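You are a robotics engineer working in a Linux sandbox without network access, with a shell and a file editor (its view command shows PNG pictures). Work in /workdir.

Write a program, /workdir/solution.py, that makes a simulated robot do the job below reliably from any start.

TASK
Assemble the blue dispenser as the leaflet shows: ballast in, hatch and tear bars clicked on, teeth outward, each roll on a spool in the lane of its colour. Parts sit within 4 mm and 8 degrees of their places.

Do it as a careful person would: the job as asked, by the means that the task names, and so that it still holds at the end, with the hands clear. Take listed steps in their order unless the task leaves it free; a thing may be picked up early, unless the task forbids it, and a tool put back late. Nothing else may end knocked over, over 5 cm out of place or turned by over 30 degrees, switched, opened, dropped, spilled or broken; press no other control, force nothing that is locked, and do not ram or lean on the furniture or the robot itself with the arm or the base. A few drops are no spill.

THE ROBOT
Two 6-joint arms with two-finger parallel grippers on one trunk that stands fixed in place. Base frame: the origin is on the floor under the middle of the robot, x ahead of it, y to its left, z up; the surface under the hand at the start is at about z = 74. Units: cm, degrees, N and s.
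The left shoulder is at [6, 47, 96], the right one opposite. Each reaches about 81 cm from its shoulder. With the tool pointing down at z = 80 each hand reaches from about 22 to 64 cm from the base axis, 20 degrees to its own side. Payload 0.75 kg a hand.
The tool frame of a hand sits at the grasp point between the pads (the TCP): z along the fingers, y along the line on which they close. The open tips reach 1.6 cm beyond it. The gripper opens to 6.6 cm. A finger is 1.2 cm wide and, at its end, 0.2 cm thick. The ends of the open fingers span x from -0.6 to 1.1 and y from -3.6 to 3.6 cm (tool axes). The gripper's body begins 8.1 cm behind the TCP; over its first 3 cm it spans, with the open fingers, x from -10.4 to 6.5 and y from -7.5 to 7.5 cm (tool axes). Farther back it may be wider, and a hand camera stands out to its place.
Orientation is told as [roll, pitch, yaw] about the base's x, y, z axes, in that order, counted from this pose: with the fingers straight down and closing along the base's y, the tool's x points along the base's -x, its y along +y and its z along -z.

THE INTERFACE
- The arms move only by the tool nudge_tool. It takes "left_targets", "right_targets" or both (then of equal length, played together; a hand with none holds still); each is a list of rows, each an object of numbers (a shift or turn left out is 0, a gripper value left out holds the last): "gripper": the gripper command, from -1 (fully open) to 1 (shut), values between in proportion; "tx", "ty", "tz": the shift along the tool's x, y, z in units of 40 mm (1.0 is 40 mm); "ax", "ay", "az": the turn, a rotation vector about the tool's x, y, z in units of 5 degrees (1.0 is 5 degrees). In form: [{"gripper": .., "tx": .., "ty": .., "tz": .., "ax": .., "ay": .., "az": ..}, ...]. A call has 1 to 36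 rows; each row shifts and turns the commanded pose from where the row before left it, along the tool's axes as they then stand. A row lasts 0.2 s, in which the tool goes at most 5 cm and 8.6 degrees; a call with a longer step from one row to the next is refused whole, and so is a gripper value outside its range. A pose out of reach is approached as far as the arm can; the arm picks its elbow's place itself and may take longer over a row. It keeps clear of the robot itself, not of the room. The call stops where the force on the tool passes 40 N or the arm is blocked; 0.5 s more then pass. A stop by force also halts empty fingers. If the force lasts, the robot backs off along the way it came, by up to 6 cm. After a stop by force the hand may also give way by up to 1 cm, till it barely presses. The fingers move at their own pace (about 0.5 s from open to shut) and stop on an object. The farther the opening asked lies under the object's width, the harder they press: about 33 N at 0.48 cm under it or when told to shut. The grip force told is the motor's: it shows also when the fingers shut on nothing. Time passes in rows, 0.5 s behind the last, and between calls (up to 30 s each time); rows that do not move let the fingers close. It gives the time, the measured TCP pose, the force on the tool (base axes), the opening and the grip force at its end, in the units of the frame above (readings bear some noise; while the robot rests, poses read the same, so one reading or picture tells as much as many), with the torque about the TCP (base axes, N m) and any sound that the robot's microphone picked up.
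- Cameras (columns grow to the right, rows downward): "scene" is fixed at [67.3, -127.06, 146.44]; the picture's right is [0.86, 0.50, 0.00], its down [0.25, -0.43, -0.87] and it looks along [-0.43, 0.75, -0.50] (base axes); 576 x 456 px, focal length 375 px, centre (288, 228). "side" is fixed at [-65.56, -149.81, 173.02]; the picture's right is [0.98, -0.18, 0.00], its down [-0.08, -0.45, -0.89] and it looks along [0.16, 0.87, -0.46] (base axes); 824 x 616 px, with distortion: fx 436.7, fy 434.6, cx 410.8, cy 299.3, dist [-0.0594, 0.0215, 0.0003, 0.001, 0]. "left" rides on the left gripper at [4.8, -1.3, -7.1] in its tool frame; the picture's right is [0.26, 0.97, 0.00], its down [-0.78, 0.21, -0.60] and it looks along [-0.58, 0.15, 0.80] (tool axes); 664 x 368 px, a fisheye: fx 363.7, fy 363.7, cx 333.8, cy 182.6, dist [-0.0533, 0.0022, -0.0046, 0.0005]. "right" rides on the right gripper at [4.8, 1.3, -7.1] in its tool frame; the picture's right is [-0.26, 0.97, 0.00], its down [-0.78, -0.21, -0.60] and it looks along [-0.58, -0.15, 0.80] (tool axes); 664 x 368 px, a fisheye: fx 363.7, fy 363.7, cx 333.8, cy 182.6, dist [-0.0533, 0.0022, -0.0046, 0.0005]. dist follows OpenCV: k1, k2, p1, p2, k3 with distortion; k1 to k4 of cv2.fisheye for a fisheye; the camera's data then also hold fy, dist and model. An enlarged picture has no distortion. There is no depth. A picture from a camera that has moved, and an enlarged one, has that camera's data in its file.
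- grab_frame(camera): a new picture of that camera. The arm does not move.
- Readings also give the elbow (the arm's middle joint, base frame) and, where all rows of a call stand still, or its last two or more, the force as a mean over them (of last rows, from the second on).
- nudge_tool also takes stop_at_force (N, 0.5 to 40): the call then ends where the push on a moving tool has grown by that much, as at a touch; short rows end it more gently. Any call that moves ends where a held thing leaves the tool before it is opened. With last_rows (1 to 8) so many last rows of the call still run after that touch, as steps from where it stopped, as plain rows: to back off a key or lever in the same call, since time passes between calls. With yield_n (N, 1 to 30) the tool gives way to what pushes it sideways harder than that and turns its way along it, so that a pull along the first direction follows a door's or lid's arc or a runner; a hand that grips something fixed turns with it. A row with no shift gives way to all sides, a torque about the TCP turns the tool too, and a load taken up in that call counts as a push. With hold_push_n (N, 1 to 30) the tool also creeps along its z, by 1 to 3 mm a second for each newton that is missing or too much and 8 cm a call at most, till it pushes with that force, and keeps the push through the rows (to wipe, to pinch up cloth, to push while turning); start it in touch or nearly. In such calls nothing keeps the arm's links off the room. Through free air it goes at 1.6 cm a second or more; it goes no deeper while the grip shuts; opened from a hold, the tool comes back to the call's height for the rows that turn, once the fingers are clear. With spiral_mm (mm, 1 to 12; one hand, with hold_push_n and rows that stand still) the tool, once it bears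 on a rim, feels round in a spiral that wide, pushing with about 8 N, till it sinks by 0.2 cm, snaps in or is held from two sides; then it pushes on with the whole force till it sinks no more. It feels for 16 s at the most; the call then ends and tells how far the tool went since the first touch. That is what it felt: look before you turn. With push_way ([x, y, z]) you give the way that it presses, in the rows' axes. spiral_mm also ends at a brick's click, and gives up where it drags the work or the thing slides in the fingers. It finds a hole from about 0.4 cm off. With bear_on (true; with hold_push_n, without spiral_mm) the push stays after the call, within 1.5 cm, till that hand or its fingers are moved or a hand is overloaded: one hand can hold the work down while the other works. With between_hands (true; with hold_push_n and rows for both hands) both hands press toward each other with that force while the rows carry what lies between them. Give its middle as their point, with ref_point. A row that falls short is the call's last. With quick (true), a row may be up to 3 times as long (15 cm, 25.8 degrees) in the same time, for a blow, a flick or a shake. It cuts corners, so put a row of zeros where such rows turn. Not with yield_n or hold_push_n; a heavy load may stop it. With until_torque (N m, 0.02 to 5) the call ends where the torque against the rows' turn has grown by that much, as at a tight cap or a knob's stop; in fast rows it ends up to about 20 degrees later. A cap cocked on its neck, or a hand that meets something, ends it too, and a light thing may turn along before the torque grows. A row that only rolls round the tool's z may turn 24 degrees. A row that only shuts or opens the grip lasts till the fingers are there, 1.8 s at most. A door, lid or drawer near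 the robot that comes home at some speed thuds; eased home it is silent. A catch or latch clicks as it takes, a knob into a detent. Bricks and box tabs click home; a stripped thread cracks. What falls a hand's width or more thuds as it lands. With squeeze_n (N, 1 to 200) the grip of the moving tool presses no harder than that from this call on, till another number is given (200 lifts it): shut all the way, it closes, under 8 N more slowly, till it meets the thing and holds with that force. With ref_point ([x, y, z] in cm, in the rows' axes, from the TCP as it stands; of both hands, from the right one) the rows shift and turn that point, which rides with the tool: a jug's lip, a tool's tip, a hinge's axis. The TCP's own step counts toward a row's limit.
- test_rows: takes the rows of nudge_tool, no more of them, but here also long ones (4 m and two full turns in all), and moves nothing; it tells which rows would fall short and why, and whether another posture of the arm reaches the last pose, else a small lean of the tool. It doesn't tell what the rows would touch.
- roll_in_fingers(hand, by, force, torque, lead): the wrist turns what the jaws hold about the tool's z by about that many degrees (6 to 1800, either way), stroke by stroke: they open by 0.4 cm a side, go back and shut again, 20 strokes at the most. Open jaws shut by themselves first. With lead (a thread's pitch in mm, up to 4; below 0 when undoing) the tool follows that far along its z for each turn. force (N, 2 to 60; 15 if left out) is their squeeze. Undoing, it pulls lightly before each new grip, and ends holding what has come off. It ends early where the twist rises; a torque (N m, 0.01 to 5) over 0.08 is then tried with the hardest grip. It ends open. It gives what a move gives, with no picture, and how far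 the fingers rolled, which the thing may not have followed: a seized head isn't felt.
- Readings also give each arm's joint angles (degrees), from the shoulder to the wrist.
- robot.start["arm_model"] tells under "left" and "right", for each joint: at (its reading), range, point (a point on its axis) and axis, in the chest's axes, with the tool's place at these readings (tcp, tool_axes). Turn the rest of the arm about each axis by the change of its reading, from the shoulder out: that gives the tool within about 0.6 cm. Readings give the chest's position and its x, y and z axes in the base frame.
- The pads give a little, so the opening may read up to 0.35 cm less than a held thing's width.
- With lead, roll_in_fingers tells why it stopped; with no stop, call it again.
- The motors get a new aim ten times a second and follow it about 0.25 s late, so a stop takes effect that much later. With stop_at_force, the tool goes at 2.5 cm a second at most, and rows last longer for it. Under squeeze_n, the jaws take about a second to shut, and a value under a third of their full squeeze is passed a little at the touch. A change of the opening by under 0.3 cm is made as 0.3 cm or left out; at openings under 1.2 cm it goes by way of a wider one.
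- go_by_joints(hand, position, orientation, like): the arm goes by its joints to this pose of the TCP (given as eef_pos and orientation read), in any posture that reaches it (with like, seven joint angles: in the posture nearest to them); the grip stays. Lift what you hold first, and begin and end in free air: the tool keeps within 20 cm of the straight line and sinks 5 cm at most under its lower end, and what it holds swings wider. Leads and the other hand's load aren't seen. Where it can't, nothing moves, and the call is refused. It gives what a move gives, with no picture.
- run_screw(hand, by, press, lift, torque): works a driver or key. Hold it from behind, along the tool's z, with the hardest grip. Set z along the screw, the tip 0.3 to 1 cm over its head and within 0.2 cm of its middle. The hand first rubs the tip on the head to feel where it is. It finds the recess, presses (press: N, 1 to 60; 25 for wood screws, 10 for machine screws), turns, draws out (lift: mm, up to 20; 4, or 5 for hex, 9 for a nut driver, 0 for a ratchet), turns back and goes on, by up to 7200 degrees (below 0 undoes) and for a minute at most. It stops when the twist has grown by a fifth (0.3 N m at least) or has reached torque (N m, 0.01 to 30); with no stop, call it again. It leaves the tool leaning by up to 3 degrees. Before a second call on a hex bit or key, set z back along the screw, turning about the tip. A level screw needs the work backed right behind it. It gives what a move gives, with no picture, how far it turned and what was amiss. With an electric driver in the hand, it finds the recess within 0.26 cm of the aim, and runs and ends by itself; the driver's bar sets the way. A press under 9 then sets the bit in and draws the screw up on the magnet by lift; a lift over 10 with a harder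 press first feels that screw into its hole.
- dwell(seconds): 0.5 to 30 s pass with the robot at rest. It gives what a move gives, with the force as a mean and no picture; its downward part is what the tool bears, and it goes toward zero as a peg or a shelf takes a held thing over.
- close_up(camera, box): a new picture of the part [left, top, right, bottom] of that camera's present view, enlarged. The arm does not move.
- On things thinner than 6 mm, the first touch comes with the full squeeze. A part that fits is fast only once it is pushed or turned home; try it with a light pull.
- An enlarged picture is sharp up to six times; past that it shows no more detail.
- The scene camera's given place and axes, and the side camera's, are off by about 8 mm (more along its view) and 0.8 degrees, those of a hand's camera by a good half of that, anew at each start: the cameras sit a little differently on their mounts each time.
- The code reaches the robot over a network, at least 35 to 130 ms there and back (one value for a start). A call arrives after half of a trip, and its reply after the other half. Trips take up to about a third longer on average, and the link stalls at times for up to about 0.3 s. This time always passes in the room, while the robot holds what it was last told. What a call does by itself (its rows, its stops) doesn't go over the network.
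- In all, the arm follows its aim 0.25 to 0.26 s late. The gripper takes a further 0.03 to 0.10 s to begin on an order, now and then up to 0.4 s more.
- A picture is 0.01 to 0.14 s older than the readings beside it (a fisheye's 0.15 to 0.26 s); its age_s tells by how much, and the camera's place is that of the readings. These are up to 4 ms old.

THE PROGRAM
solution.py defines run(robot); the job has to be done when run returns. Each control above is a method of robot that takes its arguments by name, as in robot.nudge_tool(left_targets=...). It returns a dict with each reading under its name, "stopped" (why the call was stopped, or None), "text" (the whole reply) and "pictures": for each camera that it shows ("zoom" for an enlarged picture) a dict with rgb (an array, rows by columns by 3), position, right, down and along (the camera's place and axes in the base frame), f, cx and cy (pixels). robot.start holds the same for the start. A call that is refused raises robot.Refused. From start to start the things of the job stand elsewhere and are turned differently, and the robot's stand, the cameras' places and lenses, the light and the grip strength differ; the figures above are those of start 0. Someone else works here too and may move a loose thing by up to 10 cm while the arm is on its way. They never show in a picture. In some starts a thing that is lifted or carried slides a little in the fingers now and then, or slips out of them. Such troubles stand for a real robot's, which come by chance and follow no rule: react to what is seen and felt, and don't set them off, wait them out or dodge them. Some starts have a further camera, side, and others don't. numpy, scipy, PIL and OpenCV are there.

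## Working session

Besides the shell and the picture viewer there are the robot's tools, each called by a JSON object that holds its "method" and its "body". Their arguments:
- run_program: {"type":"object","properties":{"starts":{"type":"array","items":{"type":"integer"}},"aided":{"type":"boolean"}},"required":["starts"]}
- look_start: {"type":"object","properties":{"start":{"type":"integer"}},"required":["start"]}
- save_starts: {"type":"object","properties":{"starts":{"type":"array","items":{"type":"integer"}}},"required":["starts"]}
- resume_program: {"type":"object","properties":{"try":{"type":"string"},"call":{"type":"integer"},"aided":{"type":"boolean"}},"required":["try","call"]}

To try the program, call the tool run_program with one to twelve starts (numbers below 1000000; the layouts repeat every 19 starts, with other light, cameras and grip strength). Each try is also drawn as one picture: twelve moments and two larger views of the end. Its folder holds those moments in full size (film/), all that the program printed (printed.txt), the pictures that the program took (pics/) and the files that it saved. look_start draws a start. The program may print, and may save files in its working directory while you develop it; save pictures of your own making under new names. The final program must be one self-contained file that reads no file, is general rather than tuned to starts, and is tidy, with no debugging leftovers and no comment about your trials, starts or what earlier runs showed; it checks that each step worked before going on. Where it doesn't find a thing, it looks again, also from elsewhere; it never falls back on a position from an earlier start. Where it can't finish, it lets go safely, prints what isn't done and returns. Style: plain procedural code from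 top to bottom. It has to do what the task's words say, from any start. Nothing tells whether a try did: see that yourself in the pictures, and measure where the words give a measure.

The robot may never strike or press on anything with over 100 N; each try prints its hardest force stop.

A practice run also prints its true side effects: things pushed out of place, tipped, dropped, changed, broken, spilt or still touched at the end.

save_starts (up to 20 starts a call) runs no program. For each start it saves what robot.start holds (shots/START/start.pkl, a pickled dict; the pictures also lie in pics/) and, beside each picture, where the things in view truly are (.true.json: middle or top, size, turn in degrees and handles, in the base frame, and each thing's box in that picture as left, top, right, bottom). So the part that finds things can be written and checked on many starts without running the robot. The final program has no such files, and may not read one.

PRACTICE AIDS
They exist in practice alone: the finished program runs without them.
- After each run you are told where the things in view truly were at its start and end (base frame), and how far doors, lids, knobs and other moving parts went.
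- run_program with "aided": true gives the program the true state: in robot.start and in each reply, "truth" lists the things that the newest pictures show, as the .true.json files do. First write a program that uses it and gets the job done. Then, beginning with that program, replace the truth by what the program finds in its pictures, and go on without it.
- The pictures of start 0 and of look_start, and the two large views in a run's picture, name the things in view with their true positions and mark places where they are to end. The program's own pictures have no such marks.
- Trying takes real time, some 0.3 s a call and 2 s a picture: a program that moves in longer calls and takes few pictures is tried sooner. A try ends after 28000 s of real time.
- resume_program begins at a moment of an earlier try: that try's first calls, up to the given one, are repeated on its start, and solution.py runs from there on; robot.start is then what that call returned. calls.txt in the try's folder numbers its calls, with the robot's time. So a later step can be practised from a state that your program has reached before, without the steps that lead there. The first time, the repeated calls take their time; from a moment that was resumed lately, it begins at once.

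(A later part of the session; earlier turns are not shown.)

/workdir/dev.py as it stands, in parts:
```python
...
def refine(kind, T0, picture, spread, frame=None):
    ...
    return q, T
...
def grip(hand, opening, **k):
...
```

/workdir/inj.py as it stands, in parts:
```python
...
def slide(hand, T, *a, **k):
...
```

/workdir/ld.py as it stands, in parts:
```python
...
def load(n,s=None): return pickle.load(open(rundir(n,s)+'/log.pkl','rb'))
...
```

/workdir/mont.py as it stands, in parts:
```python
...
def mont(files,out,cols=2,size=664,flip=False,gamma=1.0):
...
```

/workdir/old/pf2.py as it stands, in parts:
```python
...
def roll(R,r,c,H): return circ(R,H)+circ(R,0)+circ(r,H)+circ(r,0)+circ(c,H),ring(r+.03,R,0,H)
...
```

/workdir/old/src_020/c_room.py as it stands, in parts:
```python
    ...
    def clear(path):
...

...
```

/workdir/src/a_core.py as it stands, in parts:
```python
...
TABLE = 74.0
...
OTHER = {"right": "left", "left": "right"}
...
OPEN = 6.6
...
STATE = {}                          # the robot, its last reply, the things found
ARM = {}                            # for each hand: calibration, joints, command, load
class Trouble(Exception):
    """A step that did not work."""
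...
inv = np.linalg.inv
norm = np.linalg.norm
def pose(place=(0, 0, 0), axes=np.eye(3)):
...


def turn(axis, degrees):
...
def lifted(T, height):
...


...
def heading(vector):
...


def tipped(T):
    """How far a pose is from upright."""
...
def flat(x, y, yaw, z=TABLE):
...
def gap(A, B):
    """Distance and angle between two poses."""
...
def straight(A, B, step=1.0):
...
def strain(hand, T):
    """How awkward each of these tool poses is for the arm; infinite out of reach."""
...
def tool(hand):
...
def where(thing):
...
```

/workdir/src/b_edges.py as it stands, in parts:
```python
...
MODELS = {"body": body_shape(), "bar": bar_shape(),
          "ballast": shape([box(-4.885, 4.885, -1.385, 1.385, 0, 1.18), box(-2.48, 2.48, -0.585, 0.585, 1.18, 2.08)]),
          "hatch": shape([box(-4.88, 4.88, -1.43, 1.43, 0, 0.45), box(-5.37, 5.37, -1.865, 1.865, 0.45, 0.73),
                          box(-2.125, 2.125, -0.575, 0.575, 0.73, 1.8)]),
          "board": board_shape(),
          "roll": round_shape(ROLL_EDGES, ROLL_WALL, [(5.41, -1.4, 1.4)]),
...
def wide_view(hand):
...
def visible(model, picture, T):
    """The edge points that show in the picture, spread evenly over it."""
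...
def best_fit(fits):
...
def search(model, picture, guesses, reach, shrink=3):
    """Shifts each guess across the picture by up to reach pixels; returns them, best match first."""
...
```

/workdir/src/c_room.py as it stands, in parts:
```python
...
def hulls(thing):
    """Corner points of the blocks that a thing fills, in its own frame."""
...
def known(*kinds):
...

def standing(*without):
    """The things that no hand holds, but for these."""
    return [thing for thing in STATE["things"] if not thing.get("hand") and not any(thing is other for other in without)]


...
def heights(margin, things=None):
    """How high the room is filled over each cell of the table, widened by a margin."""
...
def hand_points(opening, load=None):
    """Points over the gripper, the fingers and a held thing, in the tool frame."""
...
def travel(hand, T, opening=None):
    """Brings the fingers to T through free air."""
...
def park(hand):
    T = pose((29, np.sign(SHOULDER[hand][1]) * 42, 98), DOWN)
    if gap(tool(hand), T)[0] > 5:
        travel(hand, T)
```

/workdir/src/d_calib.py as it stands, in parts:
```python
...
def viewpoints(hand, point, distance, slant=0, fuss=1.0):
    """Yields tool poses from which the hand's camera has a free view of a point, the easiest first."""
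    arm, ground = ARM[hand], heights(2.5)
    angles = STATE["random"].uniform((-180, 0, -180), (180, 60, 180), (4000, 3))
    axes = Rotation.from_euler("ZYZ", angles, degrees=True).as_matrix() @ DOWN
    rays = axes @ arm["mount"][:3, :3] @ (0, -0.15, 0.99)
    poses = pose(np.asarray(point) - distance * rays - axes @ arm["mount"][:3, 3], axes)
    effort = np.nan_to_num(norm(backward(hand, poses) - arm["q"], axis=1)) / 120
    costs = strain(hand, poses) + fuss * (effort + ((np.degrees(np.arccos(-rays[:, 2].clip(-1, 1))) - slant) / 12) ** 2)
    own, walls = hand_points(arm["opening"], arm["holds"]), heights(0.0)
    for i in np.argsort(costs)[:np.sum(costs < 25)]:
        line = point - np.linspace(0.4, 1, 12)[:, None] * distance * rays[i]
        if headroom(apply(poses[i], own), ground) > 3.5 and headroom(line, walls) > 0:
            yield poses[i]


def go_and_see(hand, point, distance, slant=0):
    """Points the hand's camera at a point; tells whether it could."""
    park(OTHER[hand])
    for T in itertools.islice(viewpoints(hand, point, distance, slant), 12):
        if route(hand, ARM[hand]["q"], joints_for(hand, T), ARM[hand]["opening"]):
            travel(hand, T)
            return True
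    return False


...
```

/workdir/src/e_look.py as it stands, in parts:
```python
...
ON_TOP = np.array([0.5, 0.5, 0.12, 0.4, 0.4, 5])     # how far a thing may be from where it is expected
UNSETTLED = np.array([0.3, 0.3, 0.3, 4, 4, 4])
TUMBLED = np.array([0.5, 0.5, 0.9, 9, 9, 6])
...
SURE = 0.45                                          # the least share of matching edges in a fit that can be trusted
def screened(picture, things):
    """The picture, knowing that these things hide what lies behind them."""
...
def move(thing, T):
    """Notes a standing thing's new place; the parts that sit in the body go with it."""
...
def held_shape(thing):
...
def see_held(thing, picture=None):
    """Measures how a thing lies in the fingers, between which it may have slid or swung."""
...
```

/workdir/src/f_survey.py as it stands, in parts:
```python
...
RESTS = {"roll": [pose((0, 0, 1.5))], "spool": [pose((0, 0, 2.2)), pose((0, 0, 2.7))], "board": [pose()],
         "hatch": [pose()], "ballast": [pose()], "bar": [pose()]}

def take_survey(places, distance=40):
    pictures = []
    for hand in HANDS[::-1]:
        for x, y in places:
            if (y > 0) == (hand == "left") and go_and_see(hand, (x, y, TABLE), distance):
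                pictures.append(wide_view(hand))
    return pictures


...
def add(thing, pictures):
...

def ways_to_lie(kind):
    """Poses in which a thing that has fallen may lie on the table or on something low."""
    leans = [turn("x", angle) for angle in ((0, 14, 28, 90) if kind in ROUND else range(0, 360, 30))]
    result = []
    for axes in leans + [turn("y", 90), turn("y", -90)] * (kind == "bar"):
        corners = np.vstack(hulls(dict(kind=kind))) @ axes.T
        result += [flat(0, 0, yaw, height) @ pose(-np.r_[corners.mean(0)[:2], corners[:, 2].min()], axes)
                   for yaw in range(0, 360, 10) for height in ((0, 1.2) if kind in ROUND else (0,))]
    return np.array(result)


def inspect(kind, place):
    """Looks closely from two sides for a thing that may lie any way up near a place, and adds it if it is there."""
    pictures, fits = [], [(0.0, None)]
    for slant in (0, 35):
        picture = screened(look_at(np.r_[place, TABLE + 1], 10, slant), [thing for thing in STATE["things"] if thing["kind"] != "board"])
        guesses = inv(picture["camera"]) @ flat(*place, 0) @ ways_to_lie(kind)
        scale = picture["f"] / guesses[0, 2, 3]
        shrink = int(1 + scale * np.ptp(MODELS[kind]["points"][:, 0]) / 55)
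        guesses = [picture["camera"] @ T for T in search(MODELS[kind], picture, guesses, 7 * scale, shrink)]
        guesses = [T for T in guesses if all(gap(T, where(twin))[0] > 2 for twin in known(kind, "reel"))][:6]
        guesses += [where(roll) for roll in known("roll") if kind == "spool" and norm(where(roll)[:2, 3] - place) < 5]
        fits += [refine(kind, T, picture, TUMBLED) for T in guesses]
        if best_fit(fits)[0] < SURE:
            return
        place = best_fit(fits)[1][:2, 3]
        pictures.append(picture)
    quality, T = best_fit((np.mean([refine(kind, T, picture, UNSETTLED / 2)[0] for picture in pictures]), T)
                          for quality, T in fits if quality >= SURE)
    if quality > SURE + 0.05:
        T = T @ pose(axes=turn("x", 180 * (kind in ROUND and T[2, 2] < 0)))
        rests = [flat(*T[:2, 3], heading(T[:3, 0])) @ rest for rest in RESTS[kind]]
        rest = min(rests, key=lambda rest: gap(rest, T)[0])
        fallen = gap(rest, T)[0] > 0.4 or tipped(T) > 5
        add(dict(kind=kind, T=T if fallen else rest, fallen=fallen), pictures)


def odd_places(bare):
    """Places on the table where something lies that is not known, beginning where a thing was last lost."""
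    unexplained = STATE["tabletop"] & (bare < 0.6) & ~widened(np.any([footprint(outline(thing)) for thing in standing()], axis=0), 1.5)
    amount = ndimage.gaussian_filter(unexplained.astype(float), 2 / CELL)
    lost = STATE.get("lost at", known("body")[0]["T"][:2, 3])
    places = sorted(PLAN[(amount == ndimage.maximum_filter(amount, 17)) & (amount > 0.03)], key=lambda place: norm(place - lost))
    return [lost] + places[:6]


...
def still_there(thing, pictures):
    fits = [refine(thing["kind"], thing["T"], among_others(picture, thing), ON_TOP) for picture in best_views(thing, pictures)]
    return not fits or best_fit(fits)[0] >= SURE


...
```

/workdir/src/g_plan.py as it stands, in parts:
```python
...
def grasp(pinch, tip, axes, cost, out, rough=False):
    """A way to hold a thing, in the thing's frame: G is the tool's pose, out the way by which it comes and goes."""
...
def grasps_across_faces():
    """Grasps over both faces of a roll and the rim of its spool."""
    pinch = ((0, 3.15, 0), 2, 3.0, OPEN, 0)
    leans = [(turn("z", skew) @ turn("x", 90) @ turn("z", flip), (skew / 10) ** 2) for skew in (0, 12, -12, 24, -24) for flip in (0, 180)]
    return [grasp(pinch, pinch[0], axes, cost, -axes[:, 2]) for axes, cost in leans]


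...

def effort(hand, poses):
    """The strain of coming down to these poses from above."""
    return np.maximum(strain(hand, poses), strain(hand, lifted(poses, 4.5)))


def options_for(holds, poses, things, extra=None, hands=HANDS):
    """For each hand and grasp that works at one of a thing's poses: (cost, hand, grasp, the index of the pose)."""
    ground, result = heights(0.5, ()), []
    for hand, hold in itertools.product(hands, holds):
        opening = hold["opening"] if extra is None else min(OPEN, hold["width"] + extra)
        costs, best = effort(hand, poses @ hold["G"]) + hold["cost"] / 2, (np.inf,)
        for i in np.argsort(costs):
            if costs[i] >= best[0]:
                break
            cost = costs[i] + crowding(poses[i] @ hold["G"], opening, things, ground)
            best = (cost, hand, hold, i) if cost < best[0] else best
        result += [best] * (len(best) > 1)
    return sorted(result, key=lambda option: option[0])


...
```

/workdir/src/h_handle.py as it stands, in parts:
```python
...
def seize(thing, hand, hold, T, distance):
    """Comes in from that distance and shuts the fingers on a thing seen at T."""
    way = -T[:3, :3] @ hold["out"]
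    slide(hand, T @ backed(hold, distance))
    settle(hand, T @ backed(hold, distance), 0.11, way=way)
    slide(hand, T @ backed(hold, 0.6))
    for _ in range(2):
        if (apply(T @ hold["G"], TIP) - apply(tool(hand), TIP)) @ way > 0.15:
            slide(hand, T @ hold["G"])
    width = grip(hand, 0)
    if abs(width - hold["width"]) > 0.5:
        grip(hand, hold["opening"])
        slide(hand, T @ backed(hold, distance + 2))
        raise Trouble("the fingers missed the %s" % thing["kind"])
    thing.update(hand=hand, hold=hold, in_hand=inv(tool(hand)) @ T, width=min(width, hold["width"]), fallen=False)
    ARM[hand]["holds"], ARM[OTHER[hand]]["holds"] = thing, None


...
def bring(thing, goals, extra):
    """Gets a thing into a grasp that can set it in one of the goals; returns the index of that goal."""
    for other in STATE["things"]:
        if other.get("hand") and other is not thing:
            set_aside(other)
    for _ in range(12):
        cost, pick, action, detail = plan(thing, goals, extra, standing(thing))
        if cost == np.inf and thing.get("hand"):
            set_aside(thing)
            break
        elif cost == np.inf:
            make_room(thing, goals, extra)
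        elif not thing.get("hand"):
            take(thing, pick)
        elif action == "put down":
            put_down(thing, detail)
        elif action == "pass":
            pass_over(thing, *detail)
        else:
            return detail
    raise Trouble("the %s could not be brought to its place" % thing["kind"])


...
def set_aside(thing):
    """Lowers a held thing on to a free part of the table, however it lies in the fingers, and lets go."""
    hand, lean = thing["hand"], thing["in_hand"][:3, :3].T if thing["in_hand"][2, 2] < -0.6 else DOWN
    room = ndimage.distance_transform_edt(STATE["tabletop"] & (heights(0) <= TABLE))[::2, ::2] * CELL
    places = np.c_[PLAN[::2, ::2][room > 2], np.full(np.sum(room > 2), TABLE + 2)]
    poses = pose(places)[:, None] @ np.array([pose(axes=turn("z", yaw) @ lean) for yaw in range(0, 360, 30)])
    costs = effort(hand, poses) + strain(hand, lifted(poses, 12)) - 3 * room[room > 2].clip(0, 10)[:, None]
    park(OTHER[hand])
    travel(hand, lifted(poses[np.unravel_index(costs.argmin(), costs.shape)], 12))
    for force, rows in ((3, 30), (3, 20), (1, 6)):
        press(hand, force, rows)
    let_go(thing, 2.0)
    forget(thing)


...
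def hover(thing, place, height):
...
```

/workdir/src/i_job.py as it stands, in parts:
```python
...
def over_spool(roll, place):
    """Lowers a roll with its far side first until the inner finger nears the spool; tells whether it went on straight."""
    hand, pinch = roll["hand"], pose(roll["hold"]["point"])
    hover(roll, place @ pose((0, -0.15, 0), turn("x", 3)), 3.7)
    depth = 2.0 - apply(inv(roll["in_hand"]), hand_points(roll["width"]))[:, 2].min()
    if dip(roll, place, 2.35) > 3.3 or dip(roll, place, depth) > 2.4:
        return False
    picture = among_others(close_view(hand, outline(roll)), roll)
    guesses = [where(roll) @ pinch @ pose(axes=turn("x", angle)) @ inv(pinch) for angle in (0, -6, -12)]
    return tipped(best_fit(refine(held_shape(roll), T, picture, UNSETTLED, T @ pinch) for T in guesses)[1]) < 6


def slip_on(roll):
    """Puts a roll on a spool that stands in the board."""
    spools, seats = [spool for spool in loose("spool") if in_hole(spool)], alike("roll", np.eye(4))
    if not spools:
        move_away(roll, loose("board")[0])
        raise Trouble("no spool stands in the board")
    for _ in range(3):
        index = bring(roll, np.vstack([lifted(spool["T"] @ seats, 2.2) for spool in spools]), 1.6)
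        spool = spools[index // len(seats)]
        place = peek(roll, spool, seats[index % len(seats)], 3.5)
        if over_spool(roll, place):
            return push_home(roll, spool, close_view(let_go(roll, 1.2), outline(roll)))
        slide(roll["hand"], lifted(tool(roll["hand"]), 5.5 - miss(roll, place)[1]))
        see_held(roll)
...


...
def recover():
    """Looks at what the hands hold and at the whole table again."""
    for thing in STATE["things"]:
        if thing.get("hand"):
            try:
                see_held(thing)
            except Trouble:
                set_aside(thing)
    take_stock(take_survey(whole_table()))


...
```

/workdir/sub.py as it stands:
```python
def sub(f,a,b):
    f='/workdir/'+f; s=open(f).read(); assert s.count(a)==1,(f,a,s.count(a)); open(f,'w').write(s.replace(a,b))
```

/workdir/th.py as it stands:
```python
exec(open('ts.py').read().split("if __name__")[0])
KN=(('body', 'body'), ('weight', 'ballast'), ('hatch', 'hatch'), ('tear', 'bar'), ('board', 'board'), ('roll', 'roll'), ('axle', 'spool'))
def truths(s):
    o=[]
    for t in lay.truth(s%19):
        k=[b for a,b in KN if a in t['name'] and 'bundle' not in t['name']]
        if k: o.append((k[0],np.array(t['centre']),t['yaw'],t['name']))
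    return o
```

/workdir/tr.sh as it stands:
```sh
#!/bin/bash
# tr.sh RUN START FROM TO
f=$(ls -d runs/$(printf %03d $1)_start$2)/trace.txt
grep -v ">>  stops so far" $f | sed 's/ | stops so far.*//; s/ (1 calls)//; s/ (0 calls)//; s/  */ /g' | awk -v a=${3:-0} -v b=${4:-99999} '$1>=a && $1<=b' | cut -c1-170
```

```bash
cd /workdir && cat > e.py <<'E'
from sub import sub
s=open('src/f_survey.py').read()
a=s.index('def ways_to_lie'); b=s.index('def odd_places')
new='''def ways_to_lie(kind):
    """Poses in which a thing that has fallen may lie on the table or on something low: for each lean, every turn."""
    leans = [turn("x", angle) for angle in ((0, 14, 28, 90) if kind in ROUND else (0, 90, 135, 180, 225, 270))]
    for axes in leans + [turn("y", 90), turn("y", -90)] * (kind == "bar"):
        corners = np.vstack(hulls(dict(kind=kind))) @ axes.T
        yield np.array([flat(0, 0, yaw, height) @ pose(-np.r_[corners.mean(0)[:2], corners[:, 2].min()], axes)
                        for yaw in range(0, 360, 10 if kind in ROUND else 6) for height in ((0, 1.2) if kind in ROUND else (0,))])


def lying_poses(kind, place, picture):
    """The best match and pose that a picture shows near a place, for each way in which a thing may lie."""
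    fits = [refine(kind, where(roll), picture, TUMBLED) for roll in known("roll") if kind == "spool" and norm(where(roll)[:2, 3] - place) < 5]
    for way in ways_to_lie(kind):
        guesses = inv(picture["camera"]) @ flat(*place, 0) @ way
        scale = picture["f"] / guesses[0, 2, 3]
        shrink = int(1 + scale * np.ptp(MODELS[kind]["points"][:, 0]) / 55)
        fits += [refine(kind, picture["camera"] @ T, picture, TUMBLED if kind in ROUND else UNSETTLED if tipped(way[0]) else ON_TOP)
                 for T in search(MODELS[kind], picture, guesses, 7 * scale, shrink)[:2 if tipped(way[0]) else 4]]
    return [(quality, T) for quality, T in fits if quality >= SURE
            and all(gap(T, where(twin))[0] > (3.5 if kind in ROUND else 2) for twin in known(kind, "reel"))]


def evidence(kind, fitted, picture):
    """How many of a picture's edges a fit explains; an upright pose is the likelier one."""
    quality, T = fitted
    count = len(visible(MODELS[kind], picture, inv(picture["camera"]) @ T)["points"])
    return (quality - 0.35) * count * (1.3 if tipped(T) < 5 else 1)


def inspect(kind, place):
    """Looks closely from two sides for a thing that may lie any way up near a place, and adds it if it is there."""
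    pictures, found = [], []
    for slant in (0, 35):
        picture = screened(look_at(np.r_[place, TABLE + 1], 10, slant), [thing for thing in STATE["things"] if thing["kind"] != "board"])
        found += [(evidence(kind, fitted, picture), fitted[1]) for fitted in lying_poses(kind, place, picture)]
        if not found:
            return
        place = best_fit(found)[1][:2, 3]
        pictures.append(picture)
    checks = [[refine(kind, T, picture, UNSETTLED / 2) for picture in pictures] for _, T in found]
    DBG.append([(round(sum(evidence(kind, fitted, picture) for fitted, picture in zip(fits, pictures))), round(fits[0][0],2), round(fits[1][0],2), T) for fits, (_, T) in zip(checks, found)])
    best = np.argmax([sum(evidence(kind, fitted, picture) for fitted, picture in zip(fits, pictures)) for fits in checks])
    if np.mean([quality for quality, _ in checks[best]]) > SURE + 0.05:
        T = found[best][1]
        T = T @ pose(axes=turn("x", 180 * (kind in ROUND and T[2, 2] < 0)))
        rests = [flat(*T[:2, 3], heading(T[:3, 0])) @ rest for rest in RESTS[kind]]
        rest = min(rests, key=lambda rest: gap(rest, T)[0])
        fallen = gap(rest, T)[0] > 0.4 or tipped(T) > 5
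        add(dict(kind=kind, T=T if fallen else rest, fallen=fallen), pictures)


'''
open('src/f_survey.py','w').write(s[:a]+new+s[b:])
E
python3 e.py; cat > bi.py <<'E'
exec(open('th.py').read())
cases=pickle.load(open('insp.pkl','rb'))
sel=[i for i in range(len(cases)) if i%2==int(sys.argv[1])] if len(sys.argv)==2 else list(map(int,sys.argv[2:]))
for i in sel:
    c=cases[i];DBG=[];E=list(c['E'])
    STATE.clear();STATE.update(random=np.random.default_rng(0),things=[dict(kind=k,T=T) for k,T,h in E[0]['things']])
    def look_at(*a):
        if not E: raise Trouble('second')
        return pic(E.pop(0))
    n=len(STATE['things']);t0=time.time()
    try: inspect(c['kind'],c['place'])
    except Trouble: print(i,c['s'],c['n'],c['kind'],'wants second');continue
    if not DBG: 
        if c['truth'] and norm(np.array(c['truth'][0]['centre'][:2])-c['place'])<7: print(i,c['s'],c['n'],c['kind'],'none; near truth')
        continue
    D=sorted(DBG[0],key=lambda d:-d[0]);b=D[0];o=[d for d in D if abs(tipped(d[3])-tipped(b[3]))>20 or gap(d[3],b[3])[0]>1 or (c['kind']=='bar' and gap(d[3],b[3])[1]>30)][:1]
    t=c['truth'][0] if c['truth'] else None
    err=norm(np.array(t['centre'][:2])-b[3][:2,3]) if t else 99
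    print(i,c['s'],c['n'],c['kind'],'ADD' if len(STATE['things'])>n else 'no ','TRUE' if err<1.8 else 'false',b[:3],'tip %.0f/%s yaw %.0f/%s z %.1f'%(tipped(b[3]),t and t['tilt'],heading(b[3][:3,0]),t and t['yaw'],b[3][2,3]),'next',[(*d[:3],round(tipped(d[3]))) for d in o],'%.0fs'%(time.time()-t0),flush=True)
E
export OMP_NUM_THREADS=1; (python3 bi.py 0 > b0.txt 2>&1 &); timeout 570 python3 bi.py 1 > b1.txt 2>&1; cat b0.txt b1.txt | sed 's/np.float[0-9]*//g' | sort -n
```

```text
0 21 125 hatch ADD TRUE (327, (0.96), (0.85)) tip 0/0 yaw 98/99.0 z 73.9 next [(77, (0.53), (0.43), 178)] 43s
1 21 202 bar none; near truth
2 21 204 bar wants second
3 21 206 bar none; near truth
5 21 212 bar ADD false (45, (0.47), (0.84)) tip 92/0 yaw -88/170.0 z 76.0 next [(40, (0.88), 0.0, 176)] 13s
8 21 220 bar ADD false (84, (0.75), (0.86)) tip 0/0 yaw -91/170.0 z 73.8 next [(41, (0.54), (0.82), 176)] 15s
9 21 311 bar ADD TRUE (203, (0.78), (0.94)) tip 0/0 yaw 169/170.0 z 74.0 next [(156, (0.64), (0.73), 0)] 35s
10 21 625 roll ADD TRUE (703, (1.0), (1.0)) tip 0/0 yaw -180/-9.0 z 76.6 next [] 40s
11 21 629 spool ADD TRUE (628, (0.93), (0.88)) tip 0/0 yaw -90/81.0 z 76.7 next [(364, (0.62), (0.72), 5)] 52s
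12 22 141 hatch ADD TRUE (172, (0.97), (0.97)) tip 0/0 yaw 164/164.0 z 73.7 next [(71, (0.47), (0.56), 178)] 30s
13 22 707 roll ADD TRUE (487, (0.97), (0.96)) tip 0/0 yaw 30/-13.0 z 76.7 next [(23, (0.29), (0.55), 25)] 33s
14 22 711 spool ADD TRUE (331, (0.98), (0.82)) tip 4/5 yaw -120/100.0 z 77.5 next [(155, (0.55), (0.79), 6)] 33s
15 23 114 ballast ADD TRUE (135, (0.98), (0.86)) tip 0/0 yaw 125/125.0 z 74.0 next [(68, (0.91), (0.81), 176)] 22s
16 25 238 bar ADD TRUE (98, (0.75), (0.94)) tip 0/0 yaw -177/-177.0 z 74.1 next [(97, (0.77), (0.78), 0)] 13s
17 25 276 bar ADD TRUE (205, (0.79), (0.92)) tip 0/0 yaw 178/178.0 z 74.1 next [(141, (0.63), (0.68), 0)] 41s
20 25 551 roll no  false (-47, (0.53), (0.18)) tip 100/90 yaw -156/24.0 z 80.8 next [] 14s
21 25 555 spool none; near truth
23 25 562 roll wants second
25 25 570 roll ADD false (75, (0.6), (0.61)) tip 81/90 yaw 100/-156.0 z 80.4 next [(14, (0.34), (0.46), 93)] 20s
26 25 606 roll ADD false (47, (0.5), (0.52)) tip 79/90 yaw 100/-156.0 z 80.1 next [(43, (0.45), (0.55), 101)] 22s
27 25 610 spool no  false (-2, (0.16), (0.47)) tip 58/90 yaw -79/-156.0 z 77.8 next [(-9, (0.45), (0.13), 9)] 35s
28 25 647 roll no  false (-48, (0.57), (0.1)) tip 98/90 yaw 23/24.0 z 81.8 next [(-78, (0.48), (0.11), 83)] 19s
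29 25 653 spool no  false (-44, (0.2), (0.53)) tip 88/90 yaw -169/-156.0 z 77.1 next [(-51, (0.47), (0.15), 97)] 26s
30 25 658 roll ADD false (70, (0.55), (0.54)) tip 87/90 yaw -161/24.0 z 81.3 next [(49, (0.36), (0.57), 92)] 24s
31 25 662 spool ADD false (137, (0.84), (0.91)) tip 87/90 yaw -164/-156.0 z 78.7 next [(123, (0.72), (0.88), 87)] 36s
32 25 699 roll no  false (25, (0.41), (0.52)) tip 67/90 yaw 98/24.0 z 78.2 next [(18, (0.37), (0.51), 112)] 25s
33 25 705 spool no  false (-109, (0.51), (0.07)) tip 97/90 yaw 23/-156.0 z 78.2 next [] 27s
34 25 711 roll no  false (-28, (0.22), (0.5)) tip 47/90 yaw 101/24.0 z 79.2 next [(-45, (0.15), (0.69), 109)] 24s
35 25 717 spool no  false (-135, (0.49), (0.04)) tip 103/90 yaw 33/-156.0 z 78.5 next [] 25s
36 25 720 roll none; near truth
37 25 724 spool none; near truth
40 25 766 roll no  false (-5, (0.19), (0.76)) tip 34/90 yaw 117/24.0 z 79.7 next [(-77, (0.5), (0.11), 99)] 26s
41 25 772 roll no  false (-26, (0.2), (0.68)) tip 29/90 yaw 82/24.0 z 79.4 next [(-39, (0.5), (0.15), 82)] 26s
44 26 235 bar no  false (8, (0.88), 0.0) tip 89/0 yaw -89/-142.0 z 74.0 next [] 5s
45 26 303 bar ADD false (68, (0.62), (1.0)) tip 0/0 yaw -178/-142.0 z 76.1 next [(36, (0.59), (0.95), 0)] 18s
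46 26 341 bar ADD TRUE (204, (0.75), (0.89)) tip 0/0 yaw -142/-142.0 z 74.1 next [(114, (0.57), (0.64), 0)] 37s
47 26 710 spool wants second
48 26 712 roll wants second
49 26 714 spool wants second
50 26 718 roll ADD TRUE (432, (0.97), (0.8)) tip 7/7 yaw -80/72.0 z 76.1 next [] 26s
51 26 722 spool ADD TRUE (213, (0.86), (0.77)) tip 9/173 yaw 130/22.0 z 79.0 next [(91, (0.54), (0.42), 15)] 37s
52 27 137 hatch ADD TRUE (134, (1.0), (0.91)) tip 0/0 yaw 35/-145.0 z 74.0 next [(76, (0.57), (0.72), 135)] 31s
53 28 111 ballast wants second
54 28 113 ballast wants second
55 28 117 ballast no  TRUE (89, 0.0, (0.81)) tip 0/0 yaw 49/-131.0 z 73.2 next [(61, 0.0, (0.92), 178)] 13s
56 28 155 ballast ADD TRUE (248, (0.99), (0.9)) tip 0/0 yaw -130/-131.0 z 73.9 next [(119, (0.94), (0.98), 178)] 34s
57 29 250 bar ADD TRUE (135, (0.78), (0.97)) tip 0/0 yaw 90/90.0 z 74.1 next [(71, (0.65), (0.79), 178)] 19s
```

```bash
cd /workdir && pkill -f bi.py; cat > e.py <<'E'
from sub import sub
f='src/f_survey.py'
sub(f,'''        yield np.array([flat(0, 0, yaw, height) @ pose(-np.r_[corners.mean(0)[:2], corners[:, 2].min()], axes)
                        for yaw in range(0, 360, 10 if kind in ROUND else 6) for height in ((0, 1.2) if kind in ROUND else (0,))])
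''','''        lying = pose(-np.r_[corners.mean(0)[:2], corners[:, 2].min() - 0.6 * (kind in ROUND)], axes)
        yield np.array([flat(*place, yaw) @ lying for yaw in range(0, 360, 6)])
''')
sub(f,'def ways_to_lie(kind):','def ways_to_lie(kind, place):')
sub(f,'''    for way in ways_to_lie(kind):
        guesses = inv(picture["camera"]) @ flat(*place, 0) @ way
        scale = picture["f"] / guesses[0, 2, 3]
        shrink = int(1 + scale * np.ptp(MODELS[kind]["points"][:, 0]) / 55)
        fits += [refine(kind, picture["camera"] @ T, picture, TUMBLED if kind in ROUND else UNSETTLED if tipped(way[0]) else ON_TOP)
                 for T in search(MODELS[kind], picture, guesses, 7 * scale, shrink)[:2 if tipped(way[0]) else 4]]
''','''    camera, eye = picture["camera"], picture["camera"][:3, 3]
    scale = picture["f"] / norm(eye - (*place, TABLE))
    shrink = int(1 + scale * np.ptp(MODELS[kind]["points"][:, 0]) / 55)
    for way in ways_to_lie(kind, place):
        for T in search(MODELS[kind], picture, inv(camera) @ way, 7 * scale, shrink)[:2 if tipped(way[0]) else 4]:
            T = camera @ T
            T[:3, 3] = eye + (T[:3, 3] - eye) * (way[0, 2, 3] - eye[2]) / (T[2, 3] - eye[2])
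            fits.append(refine(kind, T, picture, TUMBLED if kind in ROUND else UNSETTLED if tipped(way[0]) else ON_TOP))
''')
sub(f,'''    if np.mean([quality for quality, _ in checks[best]]) > SURE + 0.05:''','''    if min(quality for quality, _ in checks[best]) > SURE + 0.1:''')
# 2: open fingers, held things as screens
f='src/d_calib.py'
sub(f,'''    own, walls = hand_points(arm["opening"], arm["holds"]), heights(0.0)''','''    own, walls = hand_points(OPEN, arm["holds"]), heights(0.0)''')
sub(f,'''    """Points the hand's camera at a point; tells whether it could."""''','''    """Points the hand's camera at a point, with empty fingers out of its way; tells whether it could."""''')
sub(f,'''            travel(hand, T)
            return True''','''            travel(hand, T)
            if not ARM[hand]["holds"] and ARM[hand]["opening"] < OPEN - 0.5:
                grip(hand, OPEN)
            return True''')
f='src/f_survey.py'
sub(f,'''            if (y > 0) == (hand == "left") and go_and_see(hand, (x, y, TABLE), distance):
                pictures.append(wide_view(hand))
''','''            if ((y > 0) == (hand == "left") or ARM[OTHER[hand]]["holds"]) and go_and_see(hand, (x, y, TABLE), 40):
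                pictures.append(screened(wide_view(hand), held()))
''')
sub(f,'def take_survey(places, distance=40):\n','def take_survey(places):\n    """Pictures of these places, each from the hand on its side, and from the other too if that one is laden."""\n')
sub('src/c_room.py','''def standing(*without):''','''def held():
    return [thing for thing in STATE["things"] if thing.get("hand")]


def standing(*without):''')
sub('src/h_handle.py','''    for other in STATE["things"]:
        if other.get("hand") and other is not thing:''','''    for other in held():
        if other is not thing:''')
sub('src/i_job.py','''    for thing in STATE["things"]:
        if thing.get("hand"):
            try:
                see_held(thing)
            except Trouble:
                set_aside(thing)
''','''    for thing in held():
        try:
            see_held(thing)
        except Trouble:
            set_aside(thing)
''')
# 1: gentle grip over the spool
sub('src/i_job.py','''    """Lowers a roll with its far side first until the inner finger nears the spool; tells whether it went on straight."""
    hand, pinch = roll["hand"], pose(roll["hold"]["point"])
    hover(roll, place @ pose((0, -0.15, 0), turn("x", 3)), 3.7)
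''','''    """Lowers a roll, held gently so that it is round, until the inner finger nears the spool; tells whether it went on straight."""
    hand, pinch = roll["hand"], pose(roll["hold"]["point"])
    grip(hand, 0, squeeze_n=10)
    hover(roll, place, 3.6)
''')
sub('src/i_job.py','refine(held_shape(roll), T, picture, UNSETTLED, T @ pinch)','refine("roll", T, picture, UNSETTLED, T @ pinch)')
sub('src/i_job.py','''        slide(roll["hand"], lifted(tool(roll["hand"]), 5.5''','''        grip(roll["hand"], 0, squeeze_n=200)
        slide(roll["hand"], lifted(tool(roll["hand"]), 5.5''')
sub('src/h_handle.py','width = grip(hand, 0)','width = grip(hand, 0, squeeze_n=200)')
E
python3 e.py; export OMP_NUM_THREADS=1; (python3 bi.py 0 5 8 16 25 26 30 31 44 45 55 58 59 60 61 62 > b0.txt 2>&1 &); timeout 570 python3 bi.py 1 64 65 66 68 69 75 77 78 79 80 81 84 85 89 98 99 102 103 > b1.txt 2>&1; cat b0.txt b1.txt | sed 's/np.float[0-9]*//g' | sort -n
```

```text
5 21 212 bar no  false (38, (0.79), (0.31)) tip 85/0 yaw 176/170.0 z 75.1 next [(18, (0.64), 0.0, 134)] 9s
8 21 220 bar ADD false (84, (0.75), (0.86)) tip 0/0 yaw -91/170.0 z 74.0 next [(38, (0.53), (0.75), 175)] 15s
16 25 238 bar ADD TRUE (99, (0.75), (0.95)) tip 0/0 yaw -176/-177.0 z 74.0 next [(97, (0.77), (0.78), 0)] 15s
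25 25 570 roll no  false (59, (0.58), (0.5)) tip 104/90 yaw -79/-156.0 z 79.4 next [(56, (0.52), (0.59), 100)] 25s
26 25 606 roll no  false (42, (0.48), (0.48)) tip 97/90 yaw -80/-156.0 z 79.8 next [] 20s
30 25 658 roll no  false (75, (0.54), (0.62)) tip 93/90 yaw 18/24.0 z 80.9 next [(47, (0.47), (0.49), 86)] 23s
31 25 662 spool ADD false (118, (0.73), (0.88)) tip 84/90 yaw 20/-156.0 z 80.2 next [(80, (0.51), (0.88), 89)] 35s
44 26 235 bar none; near truth
45 26 303 bar no  false (34, (0.49), (1.0)) tip 90/0 yaw 2/-142.0 z 75.0 next [(32, (0.46), (1.0), 90)] 14s
55 28 117 ballast none; near truth
58 29 352 roll ADD TRUE (632, (0.99), (0.98)) tip 5/0 yaw 23/-38.0 z 76.9 next [] 49s
59 29 356 spool ADD TRUE (379, (0.87), (0.74)) tip 5/5 yaw 168/95.0 z 77.3 next [(136, (0.65), (0.4), 11)] 59s
60 31 272 spool ADD TRUE (823, (0.83), (0.78)) tip 0/0 yaw -24/101.0 z 76.6 next [] 70s
61 31 276 spool ADD TRUE (862, (0.84), (0.84)) tip 1/0 yaw -102/-89.0 z 76.1 next [] 66s
64 31 325 spool no  false (5, (0.64), (0.14)) tip 50/0 yaw 73/101.0 z 79.0 next [(-5, (0.55), (0.23), 8)] 17s
65 31 329 roll ADD TRUE (322, (0.93), (0.98)) tip 23/23 yaw -128/-26.0 z 77.5 next [] 30s
66 31 333 spool no  false (42, (0.5), (0.47)) tip 6/0 yaw 78/101.0 z 77.6 next [(32, (0.33), (0.54), 4)] 39s
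68 31 373 spool no  false (34, 0.0, (0.68)) tip 32/0 yaw 99/101.0 z 74.9 next [(20, (0.59), (0.27), 97)] 29s
69 31 377 spool no  false (-54, (0.62), (0.08)) tip 98/0 yaw 81/101.0 z 77.7 next [] 30s
77 32 251 bar ADD TRUE (57, (0.95), (0.73)) tip 0/0 yaw -33/-39.0 z 74.0 next [(43, (0.85), (0.73), 180)] 11s
78 32 290 bar ADD TRUE (227, (0.82), (0.96)) tip 0/0 yaw -39/-39.0 z 74.0 next [(105, (0.68), (0.64), 178)] 36s
79 32 444 roll ADD TRUE (774, (0.85), (0.95)) tip 0/0 yaw -44/-161.0 z 75.6 next [(-118, (0.45), (0.07), 75)] 47s
80 32 521 roll ADD TRUE (549, (0.96), (0.92)) tip 4/0 yaw -54/166.0 z 76.9 next [(84, (0.47), (0.5), 26)] 35s
81 32 525 spool ADD TRUE (247, (0.88), (0.67)) tip 5/5 yaw 90/77.0 z 77.4 next [(115, (0.61), (0.3), 4)] 46s
84 33 561 roll no  false (0, (0.6), (0.1)) tip 98/90 yaw 24/-156.0 z 79.6 next [(-44, (0.52), (0.13), 82)] 16s
85 33 566 spool no  false (2, (0.59), (0.11)) tip 77/90 yaw -156/24.0 z 79.0 next [(-20, (0.18), (0.52), 100)] 22s
89 33 578 spool no  false (-13, (0.15), (0.74)) tip 37/170 yaw 118/-149.0 z 76.9 next [(-21, (0.51), (0.16), 97)] 15s
98 33 641 roll no  false (15, (0.63), (0.07)) tip 80/177 yaw -156/-125.0 z 78.9 next [(8, (0.57), (0.08), 80)] 14s
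99 33 647 spool no  false (3, (0.56), (0.18)) tip 76/170 yaw -156/-149.0 z 78.9 next [(-2, (0.56), (0.15), 104)] 16s
102 33 657 roll no  false (41, (0.18), (0.84)) tip 92/177 yaw -156/-125.0 z 78.4 next [(-1, (0.22), (0.48), 33)] 17s
```

```bash
cd /workdir && pkill -f bi.py; python3 - <<'E'
exec(open('th.py').read())
cases=pickle.load(open('insp.pkl','rb'))
mont([bgr(pic(e)) for i in (31,8,66,55) for e in cases[i]['E']],'v/a.png',4,380)
E
```

```text
(no output)
```

View /workdir/v/a.png

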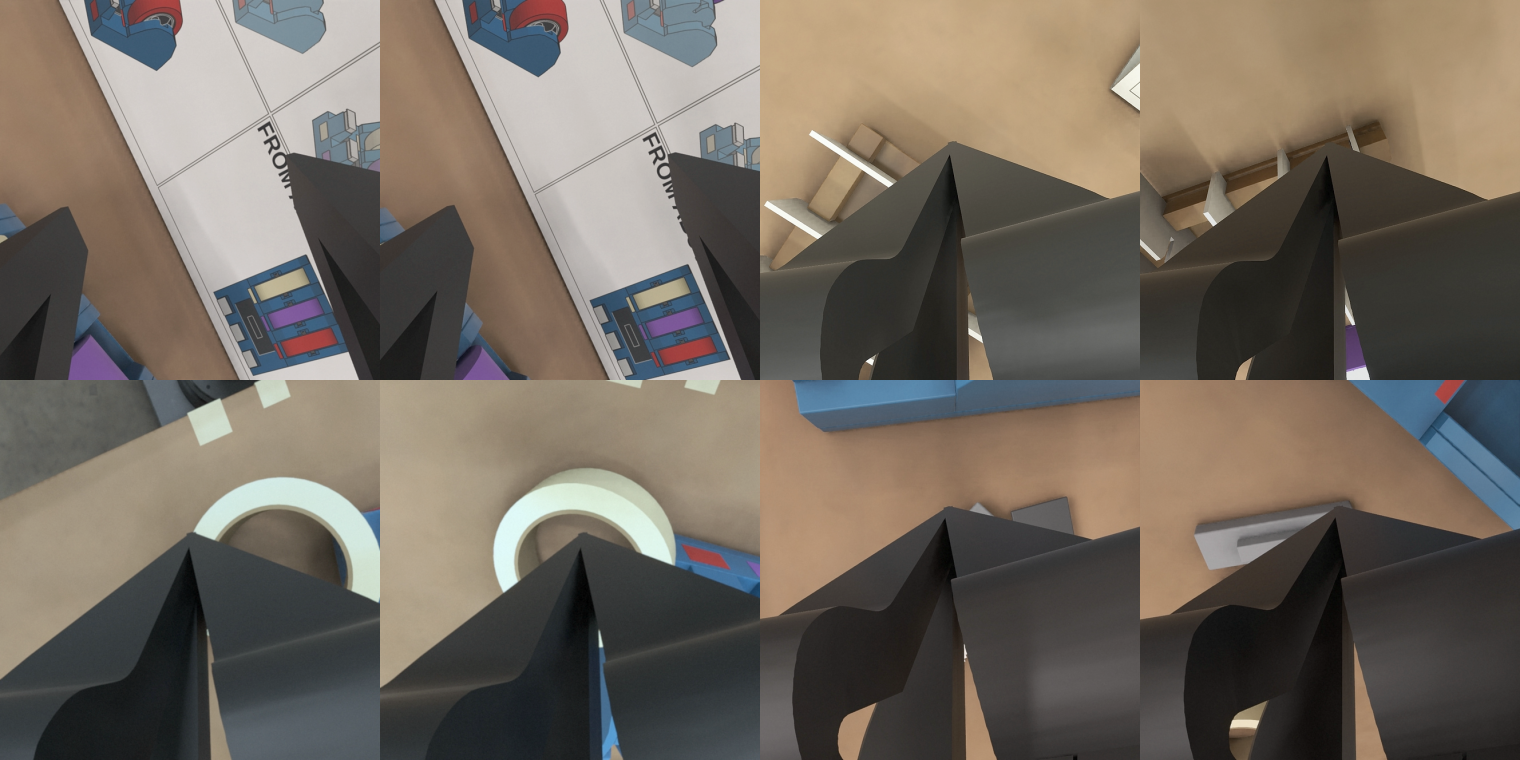

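```bash
cd /workdir && cat > e.py <<'E'
from sub import sub
f='src/f_survey.py'
s=open(f).read(); a=s.index('    DBG.append'); b=s.index('    best = np.argmax([sum(ev'); open(f,'w').write(s[:a]+s[b:])
sub(f,'''            if ((y > 0) == (hand == "left") or ARM[OTHER[hand]]["holds"]) and go_and_see(hand, (x, y, TABLE), 40):
                pictures.append(screened(wide_view(hand), held()))
''','''            if ((y > 0) == (hand == "left") or held()) and not ARM[hand]["holds"] and go_and_see(hand, (x, y, TABLE), 40):
                pictures.append(wide_view(hand))
''')
sub(f,'each from the hand on its side, and from the other too if that one is laden.','each from the hand on its side or else from the one that is free.')
sub(f,'''        picture = screened(look_at(np.r_[place, TABLE + 1], 10, slant), [thing for thing in STATE["things"] if thing["kind"] != "board"])
''','''        try:
            picture = look_at(np.r_[place, TABLE + 1], 10, slant)
        except Trouble:
            return
        picture = screened(picture, [thing for thing in STATE["things"] if thing["kind"] != "board"])
''')
sub(f,'''    return not fits or best_fit(fits)[0] >= SURE
''','''    if fits and best_fit(fits)[0] >= SURE and thing["kind"] == "board":
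        move(thing, best_fit(fits)[1])
    return not fits or best_fit(fits)[0] >= SURE
''')
sub('src/i_job.py','''    """Looks at what the hands hold and at the whole table again."""
    for thing in held():
        try:
            see_held(thing)
        except Trouble:
            set_aside(thing)
''','''    """Puts down what is held, but for a reel that would come apart, and looks at the whole table again."""
    for thing in held():
        if thing["kind"] != "reel":
            set_aside(thing)
''')
sub('src/h_handle.py','''    poses = pose(places)[:, None] @ np.array([pose(axes=turn("z", yaw) @ lean) for yaw in range(0, 360, 30)])
''','''    turns = np.array([pose(axes=turn("z", yaw) @ lean) for yaw in range(0, 360, 30)])
    poses = pose(places)[:, None] @ turns @ pose(-thing["in_hand"][:3, 3])
''')
f='src/g_plan.py'
sub(f,'''def effort(hand, poses):
    """The strain of coming down to these poses from above."""
    return np.maximum(strain(hand, poses), strain(hand, lifted(poses, 4.5)))
''','''def effort(hand, poses, height=4.5):
    """The strain of coming down to these poses from a height."""
    return np.maximum(strain(hand, poses), strain(hand, lifted(poses, height)))
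''')
sub(f,'''        costs, best = effort(hand, poses @ hold["G"]) + hold["cost"] / 2, (np.inf,)''','''        costs, best = effort(hand, poses @ hold["G"], hold.get("height", 4.5)) + hold["cost"] / 2, (np.inf,)''')
sub(f,'''    return [grasp(pinch, pinch[0], axes, cost, -axes[:, 2]) for axes, cost in leans]''','''    return [dict(grasp(pinch, pinch[0], axes, cost, -axes[:, 2]), height=10.7) for axes, cost in leans]''')
sub('src/h_handle.py','effort(hand, poses) + strain(hand, lifted(poses, 12))','effort(hand, poses, 12)')
E
python3 e.py; ./tr.sh 27 36 | tail -22; ./tr.sh 27 32 685 790 | grep -v "fit \|settle" | head -70
```

```text
 201 !! make_room no grasp brings the hatch to its place
 201 CHECKPOINT
 201 recover
 201 take_survey .
 233 take_stock body[45,-8] roll[35,-39] roll[43,30] roll[62,27] spool[45,14] spool[35,14] spool[55,14] board[45,14] hatch[64,7] ballast[50,-11] bar[44,-40] bar[53,-34] b
 233 plan (inf None None None)
 233 make_room hatch . 1.00
 233 plan (inf None put down None)
 233 plan (inf None None None)
 233 plan (inf None None None)
 233 !! make_room no grasp brings the hatch to its place
 233 CHECKPOINT
 233 recover
 233 take_survey .
 265 take_stock body[45,-8] roll[35,-39] roll[43,30] roll[62,27] spool[45,14] spool[35,14] spool[55,14] board[45,14] hatch[64,7] ballast[50,-11] bar[44,-40] bar[53,-34] b
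 265 plan (inf None None None)
 265 make_room hatch . 1.00
 265 plan (inf None put down None)
 265 plan (inf None None None)
 265 plan (inf None None None)
 265 !! make_room no grasp brings the hatch to its place
 266 END real 977 cpu 195 {'nudge_tool': array([151. , 486.26]), 'grab_frame': array([91. , 99.1]), 'close_up': array([24. , 25.95])}
 685 >> left hand out of reach, approached as far as the arm can: row 6 (row 6: the arm would meet the robot's body; short by 0.6 cm and 0.0 degrees)
 688 plan (-7.36 (0 right w3.0/t90 None) place 59)
 688 line_up reel body [5.6 3.8 6.9] 8.20
 688 peek reel body [5.6 3.8 6.9] 8.20
 692 peek [-0.12 0.14 10.05] ang 0.9 (4 calls)
 701 enter_lane reel [53.8 1.3 81.2]
 703 wiggle [0.03 0.13 7.04] ang 0.2
 704 wiggle [-0.03 0.16 6.98] ang 0.1
 704 dip 6.60: [-0.03 0.16 6.98] ang 0.1 (3 calls)
 705 press 2/28 [-0.03 0.23 6.98] ang 0.1 F [3.7, 2.2, 4.5]
 707 plan (-5.87 (0 right w3.0/t89 None) place 59)
 707 line_up reel body [5.6 3.8 6.9] 8.20
 707 peek reel body [5.6 3.8 6.9] 8.20
 711 peek [-0.02 0.13 10.04] ang 0.5 (4 calls)
 720 enter_lane reel [53.8 1.4 81.2]
 722 wiggle [ 0.32 -0.12 7.11] ang 0.5
 723 wiggle [ 0.38 -0.17 6.96] ang 0.5
 723 dip 6.60: [ 0.38 -0.17 6.96] ang 0.5 (3 calls)
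 724 press 2/28 [ 0.38 -0.13 6.96] ang 0.5 F [3.1, 1.2, 7.4]
 726 plan (-6.35 (0 right w3.0/t86 None) place 12)
 726 line_up reel body [5.6 3.8 6.9] 8.20
 726 peek reel body [5.6 3.8 6.9] 8.20
 731 peek [-0.02 0.11 10.56] ang 1.3 (5 calls)
 743 enter_lane reel [53.6 1.4 81.1]
 745 wiggle [ 0.55 -0.14 6.88] ang 0.4
 745 dip 6.60: [ 0.55 -0.14 6.88] ang 0.4 (2 calls)
 746 press 2/28 [ 0.66 -0.14 6.73] ang 0.7 F [5.9, 1.7, 8.0]
 748 CHECKPOINT
 748 recover
 749 take_survey .
 781 take_stock body[47,-1] reel[67,-41] reel[43,4] board[50,17] hatch[46,-6] ballast[46,-6] bar[45,-10] bar[40,-9] bar[51,-12] reel[48,3]
 781 plan (20.87 (0 right w3.0/t82 None) pass ([36. -8.7 91.1] [0. 0. 0.] w3.0/t90))
 781 pass_over reel [36. -8.7 91.1] [0. 0. 0.] w3.0/t90
 789 seize 2.96 (4 calls)
```

```bash
cd /workdir && export OMP_NUM_THREADS=1; (python3 off2.py 0 1 2 3 4 5 6 7 8 > b0.txt 2>&1 &); timeout 575 python3 off2.py 9 10 11 12 13 14 15 16 17 18 > b1.txt 2>&1; cat b0.txt b1.txt | grep -oE "^[0-9]+ [0-9]+s|NONE.*|LOOP|\| L .*" | sed -E 's/\| L .*(=[0-9]+\/[0-9]+)/\1/' | tr '\n' ' '
```

```text
0 27s =52/1 |  =0/0 |  =30/0 1 27s =0/0 |  =0/0 |  =40/0 2 20s =40/0 |  =40/0 |  =30/0 3 23s =30/0 |  =20/0 |  =20/0 4 35s =40/0 |  =0/0 |  =40/0 5 27s =0/0 |  =0/0 |  =0/0 6 23s =30/0 |  =14/0 |  =30/0 7 36s =30/0 |  =14/0 |  =52/1 8 29s =30/0 |  =10/0 |  =0/0 9 40s =20/0 |  =30/0 |  =20/0 10 28s =40/0 |  =0/0 |  =42/2 11 33s =0/0 |  =36/3 |  =20/0 12 28s =30/0 |  =14/0 |  =10/0 13 22s =30/0 |  =40/0 |  =40/0 14 30s =30/0 |  =52/2 |  =52/1 15 30s =10/0 |  =0/0 |  =0/0 16 26s =40/1 |  =30/0 |  =10/0 17 34s NONE inf | B r0/34(0) =0/0 | B r26/34(1) =26/0 | B r36/34(2) =36/4 |  =0/0 |  =10/0 |  =30/0 18 27s =20/0 |  =40/0 |  =20/0 
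```

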